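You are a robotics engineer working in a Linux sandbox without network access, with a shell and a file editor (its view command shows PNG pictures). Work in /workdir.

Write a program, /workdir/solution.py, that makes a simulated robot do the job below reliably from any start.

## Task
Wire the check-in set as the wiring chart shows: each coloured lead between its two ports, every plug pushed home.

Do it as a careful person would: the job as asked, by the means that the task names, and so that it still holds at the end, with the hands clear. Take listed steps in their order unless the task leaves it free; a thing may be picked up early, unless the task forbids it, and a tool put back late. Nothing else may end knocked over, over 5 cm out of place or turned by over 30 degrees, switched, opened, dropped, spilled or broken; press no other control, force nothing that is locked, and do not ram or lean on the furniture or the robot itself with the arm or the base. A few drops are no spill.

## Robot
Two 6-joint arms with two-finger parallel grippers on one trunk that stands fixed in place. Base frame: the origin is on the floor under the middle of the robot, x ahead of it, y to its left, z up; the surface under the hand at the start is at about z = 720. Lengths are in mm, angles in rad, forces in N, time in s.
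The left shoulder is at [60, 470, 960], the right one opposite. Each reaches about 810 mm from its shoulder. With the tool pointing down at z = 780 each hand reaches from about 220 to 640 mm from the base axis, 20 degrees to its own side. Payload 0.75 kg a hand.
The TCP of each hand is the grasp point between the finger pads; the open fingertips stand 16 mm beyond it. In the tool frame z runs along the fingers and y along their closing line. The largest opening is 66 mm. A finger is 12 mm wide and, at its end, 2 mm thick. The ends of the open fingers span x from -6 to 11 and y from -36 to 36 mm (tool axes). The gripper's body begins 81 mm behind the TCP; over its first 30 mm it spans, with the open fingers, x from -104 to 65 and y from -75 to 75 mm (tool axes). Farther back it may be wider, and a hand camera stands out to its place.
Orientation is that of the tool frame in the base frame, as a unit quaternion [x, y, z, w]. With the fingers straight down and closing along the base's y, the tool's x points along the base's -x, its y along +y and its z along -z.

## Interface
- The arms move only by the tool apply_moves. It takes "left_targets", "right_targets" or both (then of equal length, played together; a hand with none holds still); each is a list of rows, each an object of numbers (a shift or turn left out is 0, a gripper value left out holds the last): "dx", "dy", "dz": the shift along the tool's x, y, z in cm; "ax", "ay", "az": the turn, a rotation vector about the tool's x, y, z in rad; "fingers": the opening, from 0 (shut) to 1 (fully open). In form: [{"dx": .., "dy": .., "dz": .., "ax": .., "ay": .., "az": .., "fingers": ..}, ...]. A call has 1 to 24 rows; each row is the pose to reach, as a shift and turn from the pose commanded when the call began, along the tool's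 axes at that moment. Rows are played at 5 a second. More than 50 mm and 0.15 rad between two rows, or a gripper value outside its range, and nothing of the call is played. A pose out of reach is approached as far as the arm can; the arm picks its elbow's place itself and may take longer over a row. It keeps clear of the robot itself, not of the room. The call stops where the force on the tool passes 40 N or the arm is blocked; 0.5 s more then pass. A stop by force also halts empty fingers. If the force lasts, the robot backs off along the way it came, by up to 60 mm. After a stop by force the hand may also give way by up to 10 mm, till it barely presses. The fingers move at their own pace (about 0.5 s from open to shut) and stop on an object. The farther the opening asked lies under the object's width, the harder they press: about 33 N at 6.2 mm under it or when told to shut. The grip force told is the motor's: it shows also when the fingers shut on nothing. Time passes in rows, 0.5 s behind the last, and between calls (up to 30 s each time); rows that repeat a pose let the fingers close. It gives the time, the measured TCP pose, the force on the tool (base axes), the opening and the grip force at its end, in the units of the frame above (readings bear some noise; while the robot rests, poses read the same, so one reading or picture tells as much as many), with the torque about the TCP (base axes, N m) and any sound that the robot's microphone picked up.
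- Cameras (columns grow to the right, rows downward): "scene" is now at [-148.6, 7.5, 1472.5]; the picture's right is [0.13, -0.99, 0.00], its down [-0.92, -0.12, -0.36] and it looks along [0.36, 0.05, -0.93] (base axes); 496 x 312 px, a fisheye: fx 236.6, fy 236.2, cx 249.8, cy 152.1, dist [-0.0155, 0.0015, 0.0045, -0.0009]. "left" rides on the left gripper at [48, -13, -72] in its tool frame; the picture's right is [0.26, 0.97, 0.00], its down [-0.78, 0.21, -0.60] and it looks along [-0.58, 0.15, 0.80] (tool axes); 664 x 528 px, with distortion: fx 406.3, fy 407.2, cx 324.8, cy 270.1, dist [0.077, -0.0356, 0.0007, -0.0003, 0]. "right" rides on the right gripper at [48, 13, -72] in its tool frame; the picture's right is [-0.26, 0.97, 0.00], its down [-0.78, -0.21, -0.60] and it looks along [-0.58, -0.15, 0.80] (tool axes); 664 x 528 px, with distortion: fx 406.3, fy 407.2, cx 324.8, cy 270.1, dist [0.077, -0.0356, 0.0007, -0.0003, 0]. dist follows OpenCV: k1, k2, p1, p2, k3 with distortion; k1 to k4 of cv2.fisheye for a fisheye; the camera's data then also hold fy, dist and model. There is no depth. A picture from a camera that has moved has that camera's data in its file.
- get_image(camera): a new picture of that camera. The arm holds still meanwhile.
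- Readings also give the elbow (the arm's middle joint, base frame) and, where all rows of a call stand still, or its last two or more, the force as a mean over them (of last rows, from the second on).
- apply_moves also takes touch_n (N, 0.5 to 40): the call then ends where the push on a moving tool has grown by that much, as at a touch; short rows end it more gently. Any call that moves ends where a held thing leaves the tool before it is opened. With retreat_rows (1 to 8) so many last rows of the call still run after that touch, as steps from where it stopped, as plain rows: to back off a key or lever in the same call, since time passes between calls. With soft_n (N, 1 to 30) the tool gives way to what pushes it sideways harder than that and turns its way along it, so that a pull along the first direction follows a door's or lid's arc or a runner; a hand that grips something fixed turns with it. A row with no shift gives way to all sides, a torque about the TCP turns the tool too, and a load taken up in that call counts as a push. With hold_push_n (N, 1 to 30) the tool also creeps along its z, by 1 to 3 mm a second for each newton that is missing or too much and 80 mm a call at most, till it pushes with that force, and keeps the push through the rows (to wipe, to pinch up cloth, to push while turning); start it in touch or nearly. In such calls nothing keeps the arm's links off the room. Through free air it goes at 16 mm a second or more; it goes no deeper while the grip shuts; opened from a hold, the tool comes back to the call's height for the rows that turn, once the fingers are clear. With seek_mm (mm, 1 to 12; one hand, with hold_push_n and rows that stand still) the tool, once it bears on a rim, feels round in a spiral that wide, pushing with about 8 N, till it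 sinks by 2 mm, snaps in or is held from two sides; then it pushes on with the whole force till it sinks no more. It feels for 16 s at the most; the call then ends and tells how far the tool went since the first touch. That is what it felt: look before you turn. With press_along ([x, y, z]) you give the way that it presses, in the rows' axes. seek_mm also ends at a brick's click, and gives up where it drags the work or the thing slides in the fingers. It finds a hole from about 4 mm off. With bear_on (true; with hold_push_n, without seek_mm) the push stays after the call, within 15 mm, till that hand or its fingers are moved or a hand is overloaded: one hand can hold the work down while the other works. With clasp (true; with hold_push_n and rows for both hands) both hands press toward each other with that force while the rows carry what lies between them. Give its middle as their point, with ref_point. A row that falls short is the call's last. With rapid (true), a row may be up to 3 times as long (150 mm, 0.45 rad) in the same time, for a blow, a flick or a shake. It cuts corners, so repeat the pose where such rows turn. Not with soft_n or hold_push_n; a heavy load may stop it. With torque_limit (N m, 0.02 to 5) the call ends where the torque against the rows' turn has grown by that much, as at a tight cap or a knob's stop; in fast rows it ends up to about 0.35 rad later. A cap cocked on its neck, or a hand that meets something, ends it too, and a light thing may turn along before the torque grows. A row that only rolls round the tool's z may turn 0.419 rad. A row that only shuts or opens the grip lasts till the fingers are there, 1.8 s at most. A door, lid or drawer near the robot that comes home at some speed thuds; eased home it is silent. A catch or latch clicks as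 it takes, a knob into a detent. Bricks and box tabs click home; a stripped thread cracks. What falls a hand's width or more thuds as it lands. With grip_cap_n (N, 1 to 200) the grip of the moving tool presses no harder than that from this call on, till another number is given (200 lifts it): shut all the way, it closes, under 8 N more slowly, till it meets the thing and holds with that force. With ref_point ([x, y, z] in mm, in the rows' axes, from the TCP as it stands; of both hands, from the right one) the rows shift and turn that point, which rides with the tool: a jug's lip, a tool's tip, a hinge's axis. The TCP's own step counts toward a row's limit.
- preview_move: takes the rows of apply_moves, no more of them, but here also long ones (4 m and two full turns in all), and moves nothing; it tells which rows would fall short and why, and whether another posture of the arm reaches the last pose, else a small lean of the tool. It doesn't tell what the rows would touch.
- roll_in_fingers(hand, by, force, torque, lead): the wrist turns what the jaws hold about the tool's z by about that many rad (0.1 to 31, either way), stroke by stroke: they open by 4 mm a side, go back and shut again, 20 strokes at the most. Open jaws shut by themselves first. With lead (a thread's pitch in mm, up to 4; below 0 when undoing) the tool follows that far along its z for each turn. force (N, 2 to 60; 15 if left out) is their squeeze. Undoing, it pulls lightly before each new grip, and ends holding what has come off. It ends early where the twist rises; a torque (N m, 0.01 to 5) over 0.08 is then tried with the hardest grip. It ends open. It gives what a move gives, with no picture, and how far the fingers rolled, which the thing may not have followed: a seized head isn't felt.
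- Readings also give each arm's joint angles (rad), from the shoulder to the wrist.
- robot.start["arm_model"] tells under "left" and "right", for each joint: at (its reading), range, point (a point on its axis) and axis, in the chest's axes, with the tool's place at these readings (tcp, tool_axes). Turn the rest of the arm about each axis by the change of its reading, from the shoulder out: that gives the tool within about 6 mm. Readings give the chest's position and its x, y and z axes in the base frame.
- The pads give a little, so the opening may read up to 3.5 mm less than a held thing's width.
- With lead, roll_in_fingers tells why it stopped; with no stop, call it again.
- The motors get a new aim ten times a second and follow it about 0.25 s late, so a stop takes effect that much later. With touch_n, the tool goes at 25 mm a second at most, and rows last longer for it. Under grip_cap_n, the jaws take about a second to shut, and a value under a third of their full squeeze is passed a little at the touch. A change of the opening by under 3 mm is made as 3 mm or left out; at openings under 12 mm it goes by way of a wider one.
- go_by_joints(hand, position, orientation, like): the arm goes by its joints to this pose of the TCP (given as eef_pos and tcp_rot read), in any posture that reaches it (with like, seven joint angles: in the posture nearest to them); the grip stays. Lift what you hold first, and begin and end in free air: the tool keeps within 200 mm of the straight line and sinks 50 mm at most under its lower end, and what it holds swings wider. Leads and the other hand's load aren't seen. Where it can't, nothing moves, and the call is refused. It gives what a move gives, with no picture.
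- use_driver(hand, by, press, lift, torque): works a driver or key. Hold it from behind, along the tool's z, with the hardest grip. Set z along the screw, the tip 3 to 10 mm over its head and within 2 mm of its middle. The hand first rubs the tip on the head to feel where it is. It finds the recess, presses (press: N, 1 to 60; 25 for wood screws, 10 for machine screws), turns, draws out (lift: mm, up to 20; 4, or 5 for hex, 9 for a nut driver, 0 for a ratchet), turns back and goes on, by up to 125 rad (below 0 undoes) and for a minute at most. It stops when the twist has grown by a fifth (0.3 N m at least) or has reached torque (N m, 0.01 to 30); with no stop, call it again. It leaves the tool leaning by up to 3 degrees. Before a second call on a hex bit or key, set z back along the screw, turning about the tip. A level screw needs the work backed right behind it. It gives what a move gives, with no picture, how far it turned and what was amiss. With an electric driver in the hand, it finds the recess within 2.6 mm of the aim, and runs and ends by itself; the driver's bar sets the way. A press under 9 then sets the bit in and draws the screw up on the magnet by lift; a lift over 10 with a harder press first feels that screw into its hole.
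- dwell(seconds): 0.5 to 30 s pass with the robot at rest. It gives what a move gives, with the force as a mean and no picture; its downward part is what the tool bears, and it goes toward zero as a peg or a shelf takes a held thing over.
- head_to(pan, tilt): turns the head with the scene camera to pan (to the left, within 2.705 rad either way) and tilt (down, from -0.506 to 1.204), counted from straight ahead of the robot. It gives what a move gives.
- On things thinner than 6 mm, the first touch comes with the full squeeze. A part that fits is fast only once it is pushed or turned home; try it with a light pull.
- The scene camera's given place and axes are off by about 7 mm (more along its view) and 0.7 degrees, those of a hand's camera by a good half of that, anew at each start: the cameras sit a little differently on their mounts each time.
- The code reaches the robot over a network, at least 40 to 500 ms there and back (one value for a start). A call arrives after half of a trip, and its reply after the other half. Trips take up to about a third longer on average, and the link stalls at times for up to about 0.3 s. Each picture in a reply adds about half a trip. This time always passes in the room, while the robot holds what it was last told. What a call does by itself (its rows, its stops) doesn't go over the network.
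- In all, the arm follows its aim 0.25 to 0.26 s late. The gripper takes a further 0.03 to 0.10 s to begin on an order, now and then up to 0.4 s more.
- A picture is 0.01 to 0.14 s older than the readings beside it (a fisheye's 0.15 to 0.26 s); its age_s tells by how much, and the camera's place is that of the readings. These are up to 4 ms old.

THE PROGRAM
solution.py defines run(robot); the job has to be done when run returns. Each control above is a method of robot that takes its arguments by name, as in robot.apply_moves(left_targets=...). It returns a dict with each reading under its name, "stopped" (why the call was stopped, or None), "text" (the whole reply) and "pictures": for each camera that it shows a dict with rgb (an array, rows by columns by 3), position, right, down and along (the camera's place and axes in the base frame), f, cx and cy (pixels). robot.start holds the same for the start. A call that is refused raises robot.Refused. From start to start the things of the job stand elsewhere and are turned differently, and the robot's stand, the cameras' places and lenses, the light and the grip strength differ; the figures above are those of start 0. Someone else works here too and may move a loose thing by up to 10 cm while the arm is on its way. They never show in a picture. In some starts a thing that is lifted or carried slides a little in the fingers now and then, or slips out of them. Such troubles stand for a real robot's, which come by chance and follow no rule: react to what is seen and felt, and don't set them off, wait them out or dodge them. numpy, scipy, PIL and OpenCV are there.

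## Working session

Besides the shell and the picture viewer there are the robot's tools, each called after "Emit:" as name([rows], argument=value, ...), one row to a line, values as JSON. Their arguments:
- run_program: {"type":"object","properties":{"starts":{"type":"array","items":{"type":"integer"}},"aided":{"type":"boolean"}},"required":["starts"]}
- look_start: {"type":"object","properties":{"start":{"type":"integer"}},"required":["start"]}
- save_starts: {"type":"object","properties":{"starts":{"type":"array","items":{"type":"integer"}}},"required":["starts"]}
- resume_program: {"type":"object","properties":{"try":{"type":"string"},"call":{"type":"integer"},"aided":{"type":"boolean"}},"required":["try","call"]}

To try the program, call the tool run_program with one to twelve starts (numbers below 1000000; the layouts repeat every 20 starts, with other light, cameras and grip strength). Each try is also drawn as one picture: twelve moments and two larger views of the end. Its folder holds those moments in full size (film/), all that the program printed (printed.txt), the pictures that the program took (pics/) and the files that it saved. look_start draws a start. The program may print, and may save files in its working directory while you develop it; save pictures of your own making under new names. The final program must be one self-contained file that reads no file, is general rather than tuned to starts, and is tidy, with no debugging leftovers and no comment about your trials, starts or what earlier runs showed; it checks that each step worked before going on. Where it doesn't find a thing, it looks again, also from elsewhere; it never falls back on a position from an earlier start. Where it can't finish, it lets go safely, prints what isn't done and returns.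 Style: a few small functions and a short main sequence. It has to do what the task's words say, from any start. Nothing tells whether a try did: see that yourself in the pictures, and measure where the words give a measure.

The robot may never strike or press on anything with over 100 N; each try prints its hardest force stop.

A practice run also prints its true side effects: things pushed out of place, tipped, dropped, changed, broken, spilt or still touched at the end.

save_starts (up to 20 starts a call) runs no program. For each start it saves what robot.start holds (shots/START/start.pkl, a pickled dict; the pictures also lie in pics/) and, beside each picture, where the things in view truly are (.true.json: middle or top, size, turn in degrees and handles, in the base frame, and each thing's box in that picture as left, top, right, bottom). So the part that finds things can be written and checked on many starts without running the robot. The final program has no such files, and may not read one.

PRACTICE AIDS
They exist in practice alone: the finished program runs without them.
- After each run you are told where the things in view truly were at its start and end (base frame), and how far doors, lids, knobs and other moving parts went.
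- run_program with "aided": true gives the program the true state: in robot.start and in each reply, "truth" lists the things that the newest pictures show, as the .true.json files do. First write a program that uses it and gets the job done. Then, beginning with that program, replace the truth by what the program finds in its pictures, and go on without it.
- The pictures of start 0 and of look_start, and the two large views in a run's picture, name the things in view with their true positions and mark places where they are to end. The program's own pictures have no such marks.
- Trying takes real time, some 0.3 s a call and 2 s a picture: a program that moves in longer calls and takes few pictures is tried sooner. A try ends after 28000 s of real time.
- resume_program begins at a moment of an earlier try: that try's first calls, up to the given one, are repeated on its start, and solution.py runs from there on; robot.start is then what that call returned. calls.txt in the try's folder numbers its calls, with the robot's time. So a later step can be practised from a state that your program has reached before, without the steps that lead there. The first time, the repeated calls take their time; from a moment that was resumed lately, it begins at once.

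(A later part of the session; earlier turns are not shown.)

```bash
cd /workdir && cat src/g_hand.py src/h_hold.py
```

```text
class Arm:
    """One arm with its camera. The joints stick: each trails its aim by a lag that depends on
    the way it last moved, so the aims are led by these lags, which are learnt on the way."""

    def __init__(self, robot, side):
        self.robot, self.side = robot, side
        self.chain = Chain(robot.start, side)
        self.snapped = self.popped = False
        self.read(robot.start)
        self.aim = self.angles.copy()
        self.lag = np.r_[np.zeros(6), STICKING]  # each joint's lag: its middle, and the part that the way adds
        self.lag_spread = np.diag(np.r_[np.full(6, 0.01), 0.25 * STICKING] ** 2)
        self.given = inverse(self.chain.forward(self.angles)) @ camera_pose(robot.start["pictures"][side])
        self.tracker, self.agreement = Tracker(self.chain, self.given), 0.0

    def read(self, reply):
        angles = np.array(reply[f"{self.side}_joint angles"], float)[self.chain.used]
        place, slopes = jacobian(lambda a: self.chain.forward(a)[:3, 3], angles)
        self.angles = angles + np.linalg.pinv(slopes) @ (reply[f"{self.side}_eef_pos"] - place)
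        self.opening = reply[f"{self.side}_width"]
        self.stopped = bool(reply.get("stopped")) or "out of reach" in reply["text"]
        self.listen(reply)

    def listen(self, reply):
        """A plug snaps as it goes home, and pops as it is pulled out."""
        sounds = " ".join(line for line in reply["text"].splitlines() if line.startswith("heard:"))
        self.snapped |= "snap" in sounds
        self.popped |= "pop" in sounds

    @property
    def tool(self):
        return self.tracker.tool(self.angles)

    @property
    def camera(self):
        return self.tool @ self.tracker.mount

    def play(self, aims, opening=None, rapid=False):
        """Send joint aims as rows, with rows between where they lie far apart; tells whether all were played."""
        *limit, swing = np.array([42, 0.13, 0.25]) * (3 if rapid else 1)  # mm and rad of the tool, rad of a joint
        queue = [self.aim]
        for aim in aims:
            step = vector(inverse(self.chain.forward(queue[-1])) @ self.chain.forward(aim))
            count = int(max(*np.linalg.norm(step.reshape(2, 3), axis=1) / limit, abs(aim - queue[-1]).max() / swing)) + 1
            queue += list(np.linspace(queue[-1], aim, count + 1)[1:])
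        for first in range(1, len(queue), 24):
            origin, rows = inverse(self.chain.forward(self.aim)), []
            for aim in queue[first:first + 24]:
                step = vector(origin @ self.chain.forward(aim)) * [0.1, 0.1, 0.1, 1, 1, 1]
                rows.append(dict(zip(("dx", "dy", "dz", "ax", "ay", "az"), step.tolist())))
                if opening is not None:
                    rows[-1]["fingers"] = min(1.0, opening / 66)
            self.read(self.robot.apply_moves(**{f"{self.side}_targets": rows}, rapid=rapid))
            self.aim = aim
            if self.stopped:
                self.aim = self.angles.copy()
                self.lag_spread[:6, :6] += 0.008 ** 2 * np.eye(6)
                return False
        self.aim = self.chain.solve(self.chain.forward(self.aim), self.angles)
        return True

    def lead(self, path):
        """Aims that draw the joints along a path of angles, and the way each joint moves last."""
        aims, aim, at, way = [], self.aim, self.angles, np.zeros(6)
        middle, half = self.lag[:6], self.lag[6:]
        for angles in path:
            moves = abs(angles - at) > 0.0008
            way = np.where(moves, np.sign(angles - at), way)
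            at = np.where(moves, angles, at)
            aim = np.where(moves, at + middle + way * half, np.clip(aim, at + middle - half, at + middle + half))
            aims.append(aim)
        return aims, way

    def learn_lag(self, before, way):
        way = way * (abs(self.angles - before) > 0.001)
        travel = np.linalg.norm(self.angles - before)
        self.lag_spread += np.diag(np.r_[np.full(6, 0.0003 + 0.008 * travel), (0.01 + 0.1 * travel) * STICKING] ** 2)
        slopes = jacobian(lambda a: self.chain.forward(a)[:3, 3], self.angles)[1]
        jitter = 0.004 * np.r_[-np.linalg.solve(slopes[:, :3], slopes[:, 3:]), np.eye(3)]  # turns about the TCP
        noise = np.diag(np.where(way, 0.001, 0.7 * STICKING) ** 2) + jitter @ jitter.T
        model = np.c_[np.eye(6), np.diag(way)]
        gain = self.lag_spread @ model.T @ inverse(model @ self.lag_spread @ model.T + noise)
        self.lag += gain @ (self.aim - self.angles - model @ self.lag)
        self.lag[6:] = np.clip(self.lag[6:], 0.4 * STICKING, 1.8 * STICKING)
        self.lag_spread -= gain @ model @ self.lag_spread

    def path(self, goals, pace):
        """Joint angles along straight lines through the goals."""
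        path, tool = [self.angles], self.tool
        for goal in goals:
            step = vector(inverse(tool) @ goal)
            count = int(max(np.linalg.norm(step[:3]) / pace, np.linalg.norm(step[3:]) / 0.08)) + 1
            for k in range(count):
                path.append(self.tracker.angles_for(nudged(tool, step * (k + 1) / count), path[-1]))
            tool = goal
        return path[1:]

    def move(self, *goals, opening=None, pace=25, free=True):
        before = self.angles
        path = self.path(goals, pace)
        if not self.reaches(goals[-1], path[-1]):
            return False
        aims, way = self.lead(path)
        done = self.play(aims + aims[-1:], opening)
        if done and free and abs(self.aim - self.angles).max() < 0.06:
            self.learn_lag(before, way)
        return done

    def settle(self, goal, within, rounds):
        """Correct the tool's place until the readings are at the goal."""
        for _ in range(rounds):
            if np.linalg.norm(self.tool[:3, 3] - goal[:3, 3]) < within or not self.move(goal):
                break

    def reaches(self, tool, angles):
        low, high = self.chain.limits.T
        return all((low < angles) & (angles < high)) and abs(vector(inverse(tool) @ self.tracker.tool(angles))).max() < 0.5

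    def ease(self, tool):
        """How far, in rad, the joints keep from the shoulder's limit and from singular postures at a pose."""
        angles = self.tracker.angles_for(tool, self.chain.zero)
        if not self.reaches(tool, angles):
            return -1.0
        return min(self.chain.limits[1, 1] - 0.03 - angles[1], angles[2] - 0.42, 1.9 - abs(angles[3]), angles[4] - 0.16)

    def go(self, position, pitch=0.0, **options):
        """Move to a place in the base frame."""
        return self.move(inverse(self.tracker.base(self.tracker.state)) @ hand_pose(position, 0, pitch), **options)

    def park(self):
        self.go((340, 380 if self.side == "left" else -380, 1000), opening=66, pace=40)

    def relax(self, opening=None, rows=2):
        """Aim at where the joints are, so that the hand presses on nothing."""
        return self.play([self.angles + self.lag[:6]] * rows, opening)

    def grip(self, opening):
        return any(self.relax(opening, 4) for _ in range(3))

    def picture(self):
        reply = self.robot.get_image(camera=self.side)
        self.listen(reply)
        return View(reply["pictures"][self.side])

    def fingers(self):
        return finger_bodies(self.tracker.mount, self.opening)

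    def calibrate(self):
        """Find the camera's true pose on the tool from the outline of the open fingers; keeps the best so far."""
        view = self.picture()
        field, edges = view.rgb.max(axis=2), finger_edges(self.opening)
        prior = np.diag(np.r_[4, 4, 7, [0.004] * 3] ** 2)

        def place(step):
            return inverse(nudged(self.given, step))

        for start in np.outer(range(-21, 22, 6), np.eye(6)[2]):
            shift = best_shift(view, field, apply(place(start), edges), 60, 6)
            start = start + step_for_shift(view, lambda step: place(start + step), edges[:, 0], shift, np.diag([99, 99, 0, 0, 0, 0]))
            fit = fit_edges(view, field, place, lambda _: edges, prior, (12, 8, 4, 2), 4, start)
            if fit.matched.mean() > self.agreement:
                self.tracker.mount, self.agreement = nudged(self.given, fit.step), fit.matched.mean()



# ---------------------------------------------------------------- handling a plug

IN_HAND = np.array([1.5, 0.5, 1.0, 0.01, 0.04, 0.015])  # how far a held plug may be off its last pose
IN_PORT = (3, 0.5, 0.4, 0.02, 0.06, 0.08)  # how far a plug in a port may be off a guess
SKID = {"left": 0.7, "right": -0.2}  # mm to aim aside, as a soft arm skids away from its shoulder at a touch
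ENTERING = ((5, 0), (10, 1), (15, 2.5), (20, 4), (25, 6), (30, 8))  # pushes in N, forward and down
FRONTS = np.array([(2, y, z, 4) for y in range(-370, 371, 6) for z in (8, 22, 36, 50, 64)])  # balls over the boxes' fronts
SEATING = ((22, 0, 0), (28, 0, 0), (33, -2.5, 0), (35, 2, 0), (35, -1, 2.5), (35, -1, -2.5), (35, -5, 0),
           (42, -1, 0), (50, -1, 0))  # pushes in N, with the degrees of pitch and yaw by which they rock the plug
FINISHING = (35, 35, 42)  # pushes in N, after the snap


def port_pose(port, depth=0.0):
    """A plug's pose on a port's axis; at depth 0 it is home."""
    return pose((depth, PORTS[port].y, PORT_Z))


def seated_plugs(seated):
    return [Plug(LEADS[port], PORTS[port].kind, port_pose(port), 1) for port in seated]


def seated_bodies(arm, seated):
    return [body for plug in seated_plugs(seated) for body in plug_bodies(plug.kind, inverse(arm.camera) @ plug.pose)]


def look(arm, seated, held=()):
    """Take a picture, and correct the arm's place by the ports that it shows."""
    near, far = arm.fingers()
    view = arm.picture().without([near])
    arm.tracker.update(view.without([far, *held, *seated_bodies(arm, seated)]), arm.angles)
    return view


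def look_at_table(arm, seated):
    return Table(look(arm, seated).without(arm.fingers() + seated_bodies(arm, seated)), arm.camera)


def before_port(port):
    return hand_pose((-85, PORTS[port].y, 85), 0, np.radians(20))


def look_at_port(arm, port, seated, slack):
    """The plug that sticks in a port, or None. Unless it is seen within slack of home, look from elsewhere too."""
    colour, kind, sights = LEADS[port], PORTS[port].kind, []
    for shift in ((0, 0, 0), (10, 22, 0), (10, -22, 0)):
        arm.move(pose(shift) @ before_port(port), opening=66, pace=35)
        view, plugs = look(arm, seated | {port}).without(arm.fingers()), []
        for depth, droop in ((0, 0), (-4, 0), (-4, -0.15)):
            guess = port_pose(port, depth) @ pose(turn=(0, droop, 0))
            fit = fit_plug(view, colour, kind, inverse(arm.camera) @ guess, IN_PORT, 12)
            plugs.append(Plug(colour, kind, nudged(guess, fit.step), fit.matched.mean()))
        sights += [plug for plug in distinct(plugs)[:1] if plug.quality > 0.39]
        if sights and sights[-1].pose[0, 3] > -slack:
            return sights[-1]
    return max(sights, key=lambda plug: plug.quality, default=None)


def grasp_pose(plug, pitch, height=0.0, along=0.0, across=0.0):
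    """The tool's pose with the fingertips beside a plug, or so far off that place."""
    tool = footing(plug) @ hand_pose((0, 0, 0), 0, pitch)
    spot = apply(plug.pose, (11 - plug.kind.length, 0, -plug.kind.height / 2))
    tool[:3, 3] = spot + footing(plug)[:3, :3] @ (along, across, height) - tool[:3, :3] @ FINGER[2]
    return tool


def clear(tool, opening, seated):
    """Whether the gripper's body stays above the boxes, of which the printer is the tall one,
    and the fingers, taken as a wedge, keep off their fronts and off the seated plugs."""
    face = apply(tool, [(x, y, -81) for x in np.linspace(-104, 65, 9) for y in (-75, 0, 75)])
    balls = np.concatenate([FRONTS, *map(spine, seated_plugs(seated))])
    x, y, up = (apply(inverse(tool), balls[:, :3]) * (1, 1, -1) + (0, 0, 16)).T
    gaps = np.max([-up, x - 10 - 0.19 * up, -0.6 - x - 0.14 * up, abs(y) - opening / 2 - 2 - 0.43 * up], axis=0)
    return all((face[:, 0] < -8) | (face[:, 2] > np.where(face[:, 1] > 225, 120, 90))) and all(gaps > balls[:, 3] + 2)


class Slide:
    """Keeps a plug's tip on a line into the boxes while it goes forward. The joints keep the lag that
    they have and never turn back; the arm is so soft that a push is an aim far beyond the port."""

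    def __init__(self, hold, axis):
        self.arm, self.tip, self.mouth = hold.arm, hold.tip, axis[:3, 3]
        self.turn = hold.tool_for(axis)[:3, :3]
        self.lag, self.drift = self.arm.aim - self.arm.angles, np.zeros(3)

    @property
    def place(self):
        """Where the tip is, from the line's mouth."""
        return apply(self.arm.tool, self.tip) - self.mouth

    def aim(self, depth, rock=(0, 0)):
        goal = pose(turn=np.radians([0, *rock]))
        goal[:3, :3] = goal[:3, :3] @ self.turn
        goal[:3, 3] = self.mouth + self.drift + (depth, 0, 0) - goal[:3, :3] @ self.tip
        return self.arm.tracker.angles_for(goal, self.arm.angles) + self.lag

    def advance(self, depth):
        self.drift[1:] -= 0.35 * (self.place[1:] - (SKID[self.arm.side], 0))
        self.arm.play([self.aim(depth)] * 2)

    def recentre(self):
        """Move the line to where the hole has guided the tip."""
        self.mouth = self.mouth + self.place * (0, 1, 0)

    def press(self, forward, down, rock=(0, 0)):
        """Push and ease off again. The fingers hold above the plug's axis, so a straight push needs
        a downward part; more of it if the plug has begun to rear up."""
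        slopes = jacobian(lambda angles: apply(self.arm.tracker.tool(angles), self.tip), self.arm.angles)[1]
        force = (forward, 0, -down) - forward * self.place * (0, 0.1, 0.1)
        rest, strain = self.aim(self.place[0] + 1, rock), slopes.T @ force / STIFFNESS
        shares = (0.7, 1, 1, 1, 1) if forward < 40 else (1, 1, 1)
        self.arm.play([rest + share * strain for share in (*shares, 5 / forward)], rapid=True)


class Hold:
    """A plug in an arm's fingers."""

    def __init__(self, arm, plug, seated):
        self.arm, self.colour, self.kind, self.seated = arm, plug.colour, plug.kind, seated
        upright = hand_pose((0, 0, 0))
        centred = vector(upright @ inverse(arm.tool) @ plug.pose) * [1, 0, 1, 0, 1, 0]  # as the fingers set it
        self.in_tool = self.anchor = inverse(upright) @ nudged(np.eye(4), centred)
        self.tip = apply(self.in_tool, (self.kind.nose_length, 0, 0))
        self.slide = None

    @property
    def pose(self):
        return self.arm.tool @ self.in_tool

    def lean(self):
        """How far the hand leans when the plug is level."""
        return np.arctan2(self.in_tool[2, 0], -self.in_tool[0, 0])

    def tool_for(self, plug):
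        """The tool's pose that puts the plug there, as far as the hand may lean."""
        excess = self.lean() - np.clip(self.lean(), 0, 0.7)
        return plug @ pose((0, 0, 20 * abs(excess)), (0, excess, 0)) @ inverse(self.in_tool)

    def gripped(self):
        return abs(self.arm.opening + 1.1 - self.kind.width) < 1.0

    def firm(self):
        """Whether the plug lies well enough in the fingers to be pushed."""
        along, _, up = apply(inverse(self.in_tool), FINGER[2])
        return self.gripped() and 4 - self.kind.length < along < -10 and up < -2.5 and 0.18 < self.lean() < 0.7

    def check(self, slack=1.0):
        """Look where the plug and the ports are; tells whether the plug is seen in the fingers."""
        in_camera, fits = inverse(self.arm.tracker.mount) @ self.anchor, []
        view = look(self.arm, self.seated, plug_bodies(self.kind, in_camera, 30))
        for spread, reach in ((slack, 12), (4, 36)):
            fits.append(fit_plug(view, self.colour, self.kind, in_camera, IN_HAND * [spread, 1, spread, 1, spread, 1], reach))
            if fits[-1].matched.sum() > 0.62 * fits[-1].seen.sum():
                break
        fit = fits[-1] if fits[-1].matched.sum() > fits[0].matched.sum() + 4 else fits[0]
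        if fit.matched.sum() <= max(8, 0.45 * fit.seen.sum()):
            return False
        self.in_tool = nudged(self.anchor, fit.step)
        if self.moved(self.anchor):
            self.anchor = self.in_tool
        return self.gripped()

    def moved(self, since):
        """Whether the camera sees the plug elsewhere in the fingers than at an earlier pose."""
        before, now = (apply(inverse(self.arm.tracker.mount) @ matrix, body_corners(self.kind))
                       for matrix in (since, self.in_tool))
        return np.linalg.norm(unit(before) - unit(now), axis=1).max() > 0.01

    def lift_to(self, goal):
        """Lift the plug over the other leads, to a place above the goal."""
        above = pose((min(0, -50 - goal[0, 3]), 0, 80 - goal[2, 3])) @ goal
        rise = pose((min(0, -50 - self.pose[0, 3]), 0, 80 - self.pose[2, 3])) @ self.arm.tool
        self.arm.move(rise, self.tool_for(above), pace=18)
        self.check(2)

    def line_up(self, axis):
        """Bring the tip to 20 mm before a mouth, going forward at the end."""
        return all(self.arm.move(self.tool_for(axis @ pose((-back - self.kind.nose_length, 0, 0))), pace=12)
                   and self.check() and self.firm() for back in (32, 20))

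    def feel_tip(self, port):
        """One camera can't tell well how far off the plug is, so touch the plate above the hole with it."""
        axis = pose((0, 0, 4.5 + self.kind.nose_height / 2)) @ port_pose(port)
        if not self.line_up(axis):
            return False
        self.tip = apply(self.in_tool, (self.kind.nose_length, 0, 0))
        slide = Slide(self, axis)
        for depth in np.arange(-17, 4.1, 3):
            slide.advance(depth)
        slide.press(9, 0)
        if not (self.check() and self.firm()):
            return False
        ray = apply(self.in_tool, (-self.kind.length / 2, 0, 0)) - self.arm.tracker.mount[:3, 3]
        tip = apply(self.in_tool, (self.kind.nose_length, 0, 0))
        error = apply(self.arm.tool, tip)[0]
        self.tip, self.felt = tip - ray * error / (self.arm.tool[0, :3] @ ray), self.in_tool
        return self.back_off() and abs(error) < 6

    def back_off(self):
        self.arm.relax()
        return self.arm.move(pose((-12, 0, 0)) @ self.arm.tool, pace=4, free=False)

    def enter(self, port):
        """Creep along the port's axis; tells whether the nose has gone into the hole."""
        if not self.line_up(port_pose(port)) or self.moved(self.felt):
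            return False
        self.slide = Slide(self, port_pose(port))
        for count, depth in enumerate(np.arange(-18, 3.1, 1.4)):
            self.slide.advance(depth)
            if count in (4, 10) and (not self.check() or self.moved(self.felt)):
                return False
        for push in ENTERING:
            self.slide.press(*push)
            if self.slide.place[0] > 2 or self.arm.snapped:
                return True
        self.back_off()
        return False

    def insert(self, port):
        """Carry the plug to a port and set its nose in."""
        self.arm.snapped = False
        self.lift_to(port_pose(port))
        return any(self.firm() and self.feel_tip(port) and self.enter(port) for _ in range(4))

    def shove(self, force, rock):
        """Push a plug whose nose is in its port; tells whether it has kept its place in the fingers."""
        self.slide.recentre()
        self.slide.press(force, 0.28 * force, rock)
        depth, _, rise = self.slide.place
        return self.gripped() and depth < self.kind.nose_length + 3 and abs(rise) < 3

    def push_home(self):
        """A plug only snaps in when it is straight, so push and rock it until it does, and then push
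        until it goes no further. Lets go, and tells whether it snapped."""
        for force, *rock in SEATING:
            if not self.shove(force, rock) or self.arm.snapped:
                break
        for force in FINISHING if self.arm.snapped else ():
            before = self.slide.place[0]
            if not self.shove(force, np.divide(rock, 2)) or self.slide.place[0] < before + 0.5:
                break
        self.arm.relax()
        let_go(self.arm, self.kind)
        return self.arm.snapped

    def put_down(self, goal):
        if self.gripped():
            self.lift_to(goal)
            self.arm.move(self.tool_for(pose((0, 0, 15)) @ goal), pace=12)
            self.check()
            self.arm.move(self.tool_for(goal), pace=5, free=False)
        let_go(self.arm, self.kind)


def let_go(arm, kind):
    """Open the fingers and draw them up and back."""
    arm.grip(kind.width + 14)
    arm.move(pose((-12, 0, 25)) @ arm.tool, pose((-30, 0, 65)) @ arm.tool, pace=12)


def grasp(arm, plug, seated):
    """Shut the fingers on a plug. Gives the hold, or None."""
    hold = Hold(arm, plug, seated)
    arm.grip(0)
    if hold.gripped():
        return hold
    let_go(arm, plug.kind)
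    return None


def survey(arm, plug, pitch, seated):
    """A lying plug as it is seen from close by, if need be from its sides; or None if it is gone."""
    fits = []
    arm.move(grasp_pose(plug, min(pitch, 0.2), 100, -40), opening=66)
    for lean, along, across in ((pitch, -34, 0), (0.2, -30, 30), (0.2, -30, -30)):
        tool = grasp_pose(plug, lean, 58, along, across)
        if clear(tool, 66, seated) and arm.move(tool, opening=66):
            fits += [other for other in look_at_table(arm, seated).plugs(set(LEADS) - seated)
                     if other[:2] == plug[:2] and np.linalg.norm(middle(other) - middle(plug)) < 15]
        if any(fit.quality > 0.65 for fit in fits):
            break
    return max(fits, key=lambda fit: fit.quality, default=None)


def can_land(arm, plug, landing, pitch, seated):
    """Whether the fingers can come down there, and then open for the grasp."""
    along, across, height, opening = landing
    tools = [grasp_pose(plug, pitch, height + up, along, across) for up in (0, 15, 30, 45)]
    return (all(clear(tool, opening, seated) for tool in tools) and arm.ease(tools[0]) > -0.08
            and clear(grasp_pose(plug, pitch, height, along), plug.kind.width + 12, seated))


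def choose_landing(arm, plug, others, pitch, seated):
    """The best place to come down, so that no other cord gets between the fingers; or None."""
    ranked = sorted((drawback - room(plug, others, landing), drawback, landing) for landing, drawback in landings(plug.kind))
    return next((landing for cost, drawback, landing in ranked
                 if cost < drawback and can_land(arm, plug, landing, pitch, seated)), None)


def refit(arm, plug, seated, spread):
    """The plug as a new picture shows it, if it shows it well."""
    view = look(arm, seated)
    for off in (spread, 6) if plug.kind != CORD else ():
        fit = fit_plug(view, plug.colour, plug.kind, inverse(arm.camera) @ plug.pose,
                       (off, off, 0.7, 0.01, 0.01, 0.03 * off), 7 * off)
        if fit.matched.sum() > max(10, fit.seen.sum() / 2):
            return plug._replace(pose=nudged(plug.pose, fit.step))
    return plug


def land(arm, plug, landing, pitch, seated):
    """Bring the fingertips down to both sides of a lying plug, looking again on the way. Gives it as last seen."""
    along, across, height, opening = landing
    arm.move(grasp_pose(plug, pitch, 58, along, across), opening=opening, pace=12)
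    goal = grasp_pose(plug, pitch, 19, along, across)
    arm.move(goal, pace=8)
    arm.settle(goal, 1.2, 2)
    plug = refit(arm, plug, seated, 3)
    if along or height:
        goal = grasp_pose(plug, pitch, height + 2, along)
        arm.move(grasp_pose(plug, pitch, height + 2, along, across), goal, pace=6, free=False)
        arm.grip(plug.kind.width + 13)
        arm.settle(goal, 2, 2)
        arm.move(grasp_pose(plug, pitch, 2), pace=6, free=False)
    for hops in ((-2,), (4, -2), (4, -2)):
        arm.move(*(grasp_pose(plug, pitch, hop) for hop in hops), pace=6, free=False)
        plug = refit(arm, plug, seated, 2)
        miss = (arm.tool - grasp_pose(plug, pitch, -2))[:3, 3] @ footing(plug)[:3, :3]
        if all(abs(miss) < (2.2, 3, 3.8)):
            break
    return plug


def pick_up(arm, plug, landing, pitch, seated):
    """Take a lying plug. Gives the hold, or None."""
    plug = survey(arm, plug, pitch, seated)
    hold = plug and grasp(arm, land(arm, plug, landing, pitch, seated), seated)
    if hold:
        back = min(-5, -50 - plug.pose[0, 3])  # out from under the ports
        arm.move(pose((back * 0.8, 0, 8)) @ arm.tool, pose((back, 0, 23)) @ arm.tool, pace=8)
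        hold.check()
    return hold


def drag(arm, piece, landing, pitch, shift, seated):
    """Pinch a piece of cord on the table, and draw it along."""
    arm.move(grasp_pose(piece, min(pitch, 0.2), 100, -20), grasp_pose(piece, pitch, 70), opening=66)
    look(arm, seated)
    land(arm, piece, landing, pitch, seated)
    arm.grip(0)
    if arm.opening > 0.5:
        arm.move(*(pose(share * shift) @ grasp_pose(piece, pitch, 5) for share in (0.1, 1)), pace=6, free=False)
    let_go(arm, CORD)


def take_in_port(arm, plug, port, pitch, seated):
    """Take hold of a plug that hangs part way in its port, ready to push it. Gives the hold, or None."""
    goal = grasp_pose(plug, pitch, -3)
    behind = pose((-10, 0, 0)) @ goal
    arm.move(pose((0, 0, 25)) @ behind, opening=plug.kind.width + 14)
    look(arm, seated | {port})
    arm.move(behind, goal, pace=5)
    hold = grasp(arm, plug, seated)
    if hold:
        arm.snapped = False
        hold.check()
        hold.tip = apply(inverse(arm.tool), (plug.pose[0, 3] + plug.kind.nose_length, PORTS[port].y, PORT_Z))
        hold.slide = Slide(hold, port_pose(port))
    return hold
```

```bash
cd /workdir && cat dev/log.py dev/t28.py dev/top.py dev/t35.py dev/t34.py; ls runs | tail -30
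```

```text
import faulthandler, resource, pickle, traceback, time as _time
np.set_printoptions(suppress=True,precision=1,linewidth=200)
LOG=[]; CALLS=[]; TXT=open('log.txt','w'); ST=dict(k=-1,n=0,truth=None,t=0)
NAMES={USB_C:'C',USB_A:'A',LAN:'LAN',DC:'DC'}
def say(*a): print(f"[{ST['n']}]",*a,file=TXT,flush=True)
def deg(M):
    v=vector(M); return np.r_[v[:3],np.degrees(v[3:])]
class Spy:
    def __init__(s,r): s.r=r; s.start=r.start
    def __getattr__(s,k):
        f=getattr(s.r,k)
        if k=='Refused': return f
        def g(**kw):
            faulthandler.cancel_dump_traceback_later(); out=f(**kw); faulthandler.dump_traceback_later(45,repeat=True,file=TXT); ST['n']+=1; ST['k']+=k=='get_image'; ST['t']=out.get('time_s',ST['t'])
            ST['force']=[out.get(s+'_contact_force') for s in ('left','right')]
            if out.get('truth'): ST['truth']=out['truth']
            ex=[l for l in out['text'].split('\n') if not l.startswith(('left_','right_','chest','head','time','left joints','right joints','stops so far'))] if k!='get_image' or out['text']!='taken' else []
            if ex: say('   REPLY',' | '.join(ex)[:330])
            return out
        return g
def wrap(owner,name,after):
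    f=owner[name] if isinstance(owner,dict) else getattr(owner,name)
    def g(*a,**k):
        n=ST['n']; r=f(*a,**k); after(r,n,*a,**k); return r
    if isinstance(owner,dict): owner[name]=g
    else: setattr(owner,name,g)
G=globals()
def a_play(r,n,arm,aims,opening=None,**o):
    CALLS.append(dict(n=ST['n'],side=arm.side,aims=np.array(aims),q=arm.angles.copy(),lag=arm.lag.copy(),force=ST.get("force"),tool=arm.tool,stopped=arm.stopped))
wrap(Arm,'play',a_play)
def a_update(r,n,tr,view,angles): ST['m']=r
wrap(Tracker,'update',a_update)
def a_look(r,n,arm,seated,held=()):
    LOG.append(dict(n=ST['n'],k=ST['k'],side=arm.side,tool=arm.tool,mount=arm.tracker.mount,opening=arm.opening,seated=set(seated),truth=ST['truth'],m=ST['m'],angles=arm.angles,aim=arm.aim,force=ST.get("force"),state=arm.tracker.state,fits=[]))
wrap(G,'look',a_look)
def a_fit(r,n,view,colour,kind,c,spread,reach):
    ST['fit']=(int(r.matched.sum()),int(r.seen.sum()))
    if spread is not LYING: LOG[-1]['fits'].append((colour,tuple(kind),nudged(c,r.step),ST['fit']))
wrap(G,'fit_plug',a_fit)
def a_check(r,n,h,slack=1):
    arm=h.arm; v=deg(h.pose@pose((h.kind.nose_length,0,0))); p=min(PORTS.values(),key=lambda p:abs(p.y-v[1])); v[1]-=p.y; v[2]-=PORT_Z
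    LOG[-1]['held']=h.in_tool
    say('  nose',v,'in',deg(hand_pose((0,0,0),0,ST['pitch'])@h.in_tool),ST['fit'],len(LOG[-1]['fits']),'m',ST['m'],r,h.firm(),'w',arm.opening,truth_x(h))
wrap(Hold,'check',a_check)
def truth_x(h):
    T=[t for t in ST['truth'] or [] if t['name']==h.colour+' plug']
    if not T: return ''
    b=h.arm.tracker.base(h.arm.tracker.state); o=np.array([481 if b[0,3]<506 else 531,-50 if b[1,3]>-75 else -100,720])
    c=apply(h.pose,[(h.kind.nose_length-h.kind.length-10)/2,0,0]); t=min(T,key=lambda t:np.linalg.norm(t['centre']-o-c))
    return f"truth {t['centre']-o} est {c} tilt {t['tilt']}"
def a_feel(r,n,h,port):
    d=h.arm.tool[:3,:3]@(h.tip-apply(h.in_tool,(h.kind.nose_length,0,0))); say('FELT',port,r,d); ST['pushes'].append(f"f{d[0]:.1f}" if r else 'nofeel')
wrap(Hold,'feel_tip',a_feel)
def a_enter(r,n,h,port):
    say('ENTER',port,r); ST['pushes'].append(f"in@{ST.get('F')}" if r else f"NOIN@{ST.get('F')}")
wrap(Hold,'enter',a_enter)
def a_push(r,n,h):
    e=ST['e']; say('PUSHED',h.arm.snapped); ST['pushes'].append(f"{'ok' if h.arm.snapped else 'NO'}@{ST.get('F0') if h.arm.snapped else ''}-{ST.get('F')}{'s'*sum(bool(c['stopped']) for c in CALLS if c['n']>n)}/{e[0]-h.kind.nose_length:.1f},{e[2]:.1f}")
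wrap(Hold,'push_home',a_push)
def peek(s):
    if not ST['truth']: return ''
    s.arm.robot.get_image(camera=s.arm.side); b=s.arm.tracker.base(s.arm.tracker.state); o=np.array([481 if b[0,3]<506 else 531,-50 if b[1,3]>-75 else -100,720])
    T=[t for t in ST['truth'] if t['name'].endswith('plug') and np.linalg.norm(t['centre']-o-s.mouth-(-18,0,0))<16]
    return 'TRUE '+' '.join(f"{t['centre']-o-s.mouth} tilt {t['tilt']} turn {t.get('yaw')}" for t in T)
def a_adv(r,n,s,depth):
    e=s.place; ST['F']=0; CALLS[-1].update(e=e,depth=depth,drift=s.drift.copy())
    if depth>-5: say('   creep',round(depth,1),e,s.drift[1:])
wrap(Slide,'advance',a_adv)
def a_press(r,n,s,force,down,rock=(0,0)):
    e=ST['e']=s.place; ST['F']=force; ST['F0']=ST['F0'] if s.arm.snapped and ST.get('sn') else force; ST['sn']=s.arm.snapped; CALLS[-1].update(e=e,F=force,down=down,drift=s.drift.copy(),mouth=s.mouth); say('   press',force,rock,peek(s),e,np.degrees(Rotation.from_matrix(s.arm.tool[:3,:3]@s.turn.T).as_rotvec()),s.arm.opening)
wrap(Slide,'press',a_press)
def a_meas(r,n,arm,port,seated,slack):
    v=deg(inverse(port_pose(port))@r.pose) if r else None; say('MEASURE',port,v,r and round(r.quality,2)); ST['pushes'].append((f"x{v[0]:.1f}" if r else 'xNONE')+'+'*((ST['n']-n-1)//2))
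wrap(G,'look_at_port',a_meas)
wrap(G,'take_in_port',lambda r,n,*a:(say('RETAKE',r is not None),ST['pushes'].append('retake' if r else 'noretake')))
wrap(Hold,'put_down',lambda r,n,h,spot: (say('PUT',deg(spot)[[0,1,5]]),ST['pushes'].append('put')))
def a_search(r,n,job):
    say('OVER',dict(job.over)); say('SEARCH from',n,[(p.colour[0]+NAMES[p.kind],deg(p.pose)[[0,1,5]].round().astype(int).tolist(),round(float(p.quality),2)) for p in job.plugs])
    if len(job.pairs())<len(job.open_ports()): ST['pushes'].append(f'missing{len(job.open_ports())-len(job.pairs())}')
wrap(Job,'search',a_search)
def a_others(r,n,job,plug): ST['others']=r; LOG[-1].update(others=r,plug=tuple(plug[:1])+(tuple(plug.kind),plug.pose))
wrap(Job,'others',a_others)
def a_draw(r,n,job,plug,port,others):
    ST['what']=f"[{n}] DRAW {plug.colour[0]}{NAMES[plug.kind]} {deg(plug.pose)[[0,1,5]].round().astype(int).tolist()}"; say(ST['what'])
wrap(Job,'draw_out',a_draw)
wrap(G,'drag',lambda r,n,arm,piece,ld,pitch,shift,seated: ST['pushes'].append(f"drag {arm.side[0]}{pitch} {deg(piece.pose)[[0,1,5]].round().astype(int).tolist()} by {shift[:2]} L({ld[1]},{ld[2]:.0f},{ld[3]:.0f})r{room(piece,ST['others'],ld):.0f} w{ST.get('w')}"))
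def a_grip(r,n,arm,opening):
    if opening==0: ST['w']=arm.opening
wrap(Arm,'grip',a_grip)
wrap(G,'refit',lambda r,n,arm,plug,seated,spread: say('  refit',ST['fit'],deg(inverse(plug.pose)@r.pose),'tips',apply(inverse(footing(r))@arm.tool,FINGER[2])))
def a_rev(r,n,job,ports,slack):
    if ports is LEADS or ports is job.seated: print('review' if ports is LEADS else 'POPPED',*ST['pushes'][ST['shown']:],flush=True); ST['shown']=len(ST['pushes'])
wrap(Job,'review_all',a_rev)
_pick=pick_up
def pick_up(arm,plug,ld,pitch,seated):
    LOG[-1].update(landing=tuple(ld)); rm=room(plug,ST['others'],ld); say('LAND',ld,rm)
    if ld[:3]!=(0,0,0) or rm<ROOMY: ST['pushes'].append(f"L({ld[0]:.0f},{ld[1]},{ld[2]:.0f},{ld[3]:.0f})r{rm:.0f}")
    ST['pitch']=pitch; ST['what']=f"[{ST['n']}] {arm.side[0]}{np.degrees(pitch):.0f} {plug.colour[0]}{NAMES[plug.kind]} {deg(plug.pose)[[0,1,5]].round().astype(int).tolist()}"
    say('PICK',ST['what']); r=_pick(arm,plug,ld,pitch,seated); say('PICKED',r is not None,arm.opening,ST['fit'])
    if r is None: ST['pushes'].append('nopick')
    return r
_adv=Job.advance
def advance(job):
    ST['pushes']=[]; ST['what']='-'; s=set(job.seated); _adv(job); ST['shown']=len(ST['pushes']); print(ST['what'],*ST['pushes'],*(job.seated-s)); say('DONE',ST['what'],*ST['pushes'],*(job.seated-s))
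Job.advance=advance
wrap(Arm,'calibrate',lambda r,n,arm: say('CAL',arm.side,round(arm.agreement,2),deg(inverse(arm.given)@arm.tracker.mount)))
wrap(Tracker,'acquire',lambda r,n,tr,v,a: say('ACQ',r,tr.state[:3]))
_run=run
def run(robot):
    try: _run(Spy(robot))
    except Exception: traceback.print_exc(file=TXT); print(traceback.format_exc()[-600:])
    finally:
        print('calls',ST['n'],'t',ST['t'],'cpu',round(_time.process_time()),'MB',resource.getrusage(0).ru_maxrss//1024); faulthandler.cancel_dump_traceback_later(); pickle.dump(LOG,open('log.pkl','wb')); pickle.dump(CALLS,open('calls.pkl','wb')); TXT.close()
import sys,re,time; sys.path.insert(0,'dev')
from v import *
from t14 import table
from top import mosaic
# t28.py cols run:n ... : replay the search that ends at n; draw courses; tell what take() would do with every plug
def replay(run,n):
    L=getlog(run); k=int(run.split('start')[1])%20
    a,b=[(int(m[2]),int(m[1])) for m in (re.match(r'\[(\d+)\] SEARCH from (\d+)',x) for x in open(f'runs/{run}/log.txt')) if m and abs(int(m[1])-n)<3][0]
    ns=[x for x in L if a<x<=b]
    class R: start=pickle.load(open(f'shots/{k}/start.pkl','rb'))
    R.start.setdefault('text',''); Arm.park=lambda s:None; job=Job(R); job.seated=set(L[ns[0]]['seated'])|({'LAN 2'} if run in('017_start23','017_start26') and n>600 else set())
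    for x in L:
        if x<=b: job.arms[L[x]['side']=='right'].tracker.state=L[x]['state']
    TT=[table(run,L,x)[0] for x in ns]; job.sketches=[Sketch(t) for t in TT]; job.plugs=distinct(p for t in TT for p in t.plugs(job.open_ports()))
    return job,L,ns
if __name__=='__main__':
    ims=[]; I=lambda M:np.r_[M[:2,3],np.degrees(heading(M[:,0]))].round().astype(int).tolist()
    def pick_up(arm,plug,ld,pitch,seated): print('     pick',arm.side,round(np.degrees(pitch)),np.round(ld),round(room(plug,O,ld),1)); return True
    def drag(arm,piece,ld,pitch,shift,seated): print('     drag',arm.side,pitch,I(piece.pose),shift,np.round(ld),round(room(piece,O,ld),1))
    import lib; lib.pick_up=pick_up; lib.drag=drag
    for spec in sys.argv[2:]:
        run,n=spec.split(':'); job,L,ns=replay(run,int(n)); im=mosaic(run,L,ns,0.9); t0=time.time()
        for p in job.plugs+seated_plugs(job.seated):
            for x,y,z,r in course(p,job.sketches): cv2.circle(im,(int((430-y)*.9),int((20-x)*.9)),2,(255,255,0) if p.pose[2,3]>20 else (255,255,255),-1)
        print(spec,len(ns),round(time.time()-t0,1))
        for plug,port in job.pairs():
            O=job.others(plug); print('  ',plug.colour,I(plug.pose),port,end=''); t0=time.time(); r=job.take(plug,port)
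        cv2.putText(im,spec[4:],(5,18),0,.6,(0,255,255),2); ims.append(im)
    sheet(ims,int(sys.argv[1]),flip=False)
import sys,re; sys.path.insert(0,'dev')
from v import *
# top.py run cols scale [idx...] : mosaic from above of each search
def mosaic(run,L,ns,sc=1.0,x0=-300,x1=20,y0=-450,y1=430):
    X,Y=np.meshgrid(np.arange(x1,x0,-1/sc),np.arange(y1,y0,-1/sc),indexing='ij'); G=np.stack([X,Y,0*X+4],-1)
    out=np.zeros(X.shape+(3,),np.uint8); best=np.full(X.shape,1e9)
    for n in ns:
        l=L[n]; v,p=getview(run,l); cam=l['tool']@l['mount']; v=v.without(finger_bodies(l['mount'],l['opening']))
        px=v.project(apply(inverse(cam),G)).astype(np.float32)
        ok=cv2.remap(v.clear,px,None,cv2.INTER_NEAREST)>0
        d=np.where(ok,np.hypot(Y-cam[1,3],0.3*(X-cam[0,3]))/cam[2,3],1e9); m=d<best
        out[m]=cv2.remap(p['rgb'],px,None,cv2.INTER_LINEAR)[m]; best=np.minimum(best,d)
    for q in PORTS.values(): cv2.circle(out,(int((y1-q.y)*sc),int(x1*sc)),3,(255,0,255),-1)
    return out
if __name__=='__main__':
    run=sys.argv[1]; L=getlog(run); cols=int(sys.argv[2]); sc=float(sys.argv[3]); ims=[]
    S=[(int(m[2]),int(m[1])) for m in (re.match(r'\[(\d+)\] SEARCH from (\d+)',l) for l in open(f'runs/{run}/log.txt')) if m]
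    for k,(a,b) in enumerate(S):
        if len(sys.argv)>4 and str(k) not in sys.argv[4:]: continue
        im=mosaic(run,L,[n for n in L if a<n<=b],sc); cv2.putText(im,f"{k}: {b}",(5,18),0,.6,(0,255,255),2); ims.append(im)
    sheet(ims,cols,flip=False)
import sys,re,glob; sys.path.insert(0,'dev')
from v import *
from top import mosaic
import os
ims=[]
for S in map(int,sys.argv[1:]):
    for d in sorted(glob.glob(f'runs/0*_start{S}'))[::-1]:
        if os.path.exists(d+'/log.pkl') and 'SEARCH' in open(d+'/log.txt').read() and 'CAL' in open(d+'/log.txt').read() or d[5:8]=='024': break
    run=d[5:]; L=getlog(run); t=open(d+'/log.txt').read()
    m=re.search(r'\[(\d+)\] SEARCH from (\d+)',t); a,b=int(m[2]),int(m[1])
    im=mosaic(run,L,[n for n in L if a<n<=b],0.62); cv2.putText(im,f"{S}",(5,18),0,.6,(0,255,255),2); ims.append(im)
    print(run,re.search(r'OVER (.*)',t)[1])
sheet(ims,3,flip=False)
import pickle,sys,glob,numpy as np,collections
Y={'PRINTER':288.5,'KEY WRITER':178.1,'USB 1':92,'USB 2':46,'LAN 2':-46,'DC IN':-92,'DOOR LOCKS':-190,'POWER':-304}
for d in sys.argv[1:]:
    try: L=pickle.load(open(d+'/log.pkl','rb'))
    except: continue
    R=collections.defaultdict(list)
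    for l in L:
        if not l['truth']: continue
        o=np.array([481 if l['state'][0]<506 else 531,-50 if l['state'][1]>-75 else -100,720])
        for t in l['truth']:
            if t['name'].endswith('plug'):
                c=np.array(t['centre'])-o
                for p in l['seated']:
                    if abs(c[1]-Y[p])<4 and abs(c[2]-41)<4 and c[0]>-25:
                        v=(int(c[0])+(12 if p in('LAN 2','DOOR LOCKS') else 15),int(t['tilt']-90),int(t['yaw']+90))
                        if not R[p] or R[p][-1]!=v: R[p].append(v)
    if R: print(d[5:],' | '.join(p[:3]+p[-1]+' '+'>'.join('%d,%d,%d'%v for v in R[p][-3:][-1:]) for p in Y))
024_start50
024_start51
026_start43
026_start44
026_start49
026_start51
027_start51
028_start51
029_start52
029_start53
029_start54
029_start55
029_start56
029_start57
029_start58
029_start59
029_start60
029_start61
029_start62
029_start63
030_start53
031_start53
032_start53
033_start53
034_start54
035_start54
036_start52
036_start53
036_start54
036_start56
```

```bash
cd /workdir && python3 dev/t35.py 43 45 47 48 50 52 55 58 44 46 49 51
```

```text
026_start43 {}
024_start45 {('orange', 'green'): 2, ('green', 'orange'): 1, ('orange', 'blue'): 2}
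024_start47 {('blue', 'red'): 4, ('blue', 'orange'): 4}
024_start48 {('blue', 'orange'): 3}
024_start50 {('blue', 'orange'): 1}
036_start52 {('orange', 'blue'): 2}
029_start55 {('orange', 'blue'): 2}
029_start58 {('blue', 'orange'): 3}
026_start44 {('orange', 'blue'): 3}
024_start46 {}
026_start49 {('green', 'orange'): 3, ('blue', 'red'): 2}
026_start51 {('orange', 'green'): 2, ('red', 'blue'): 2}
```

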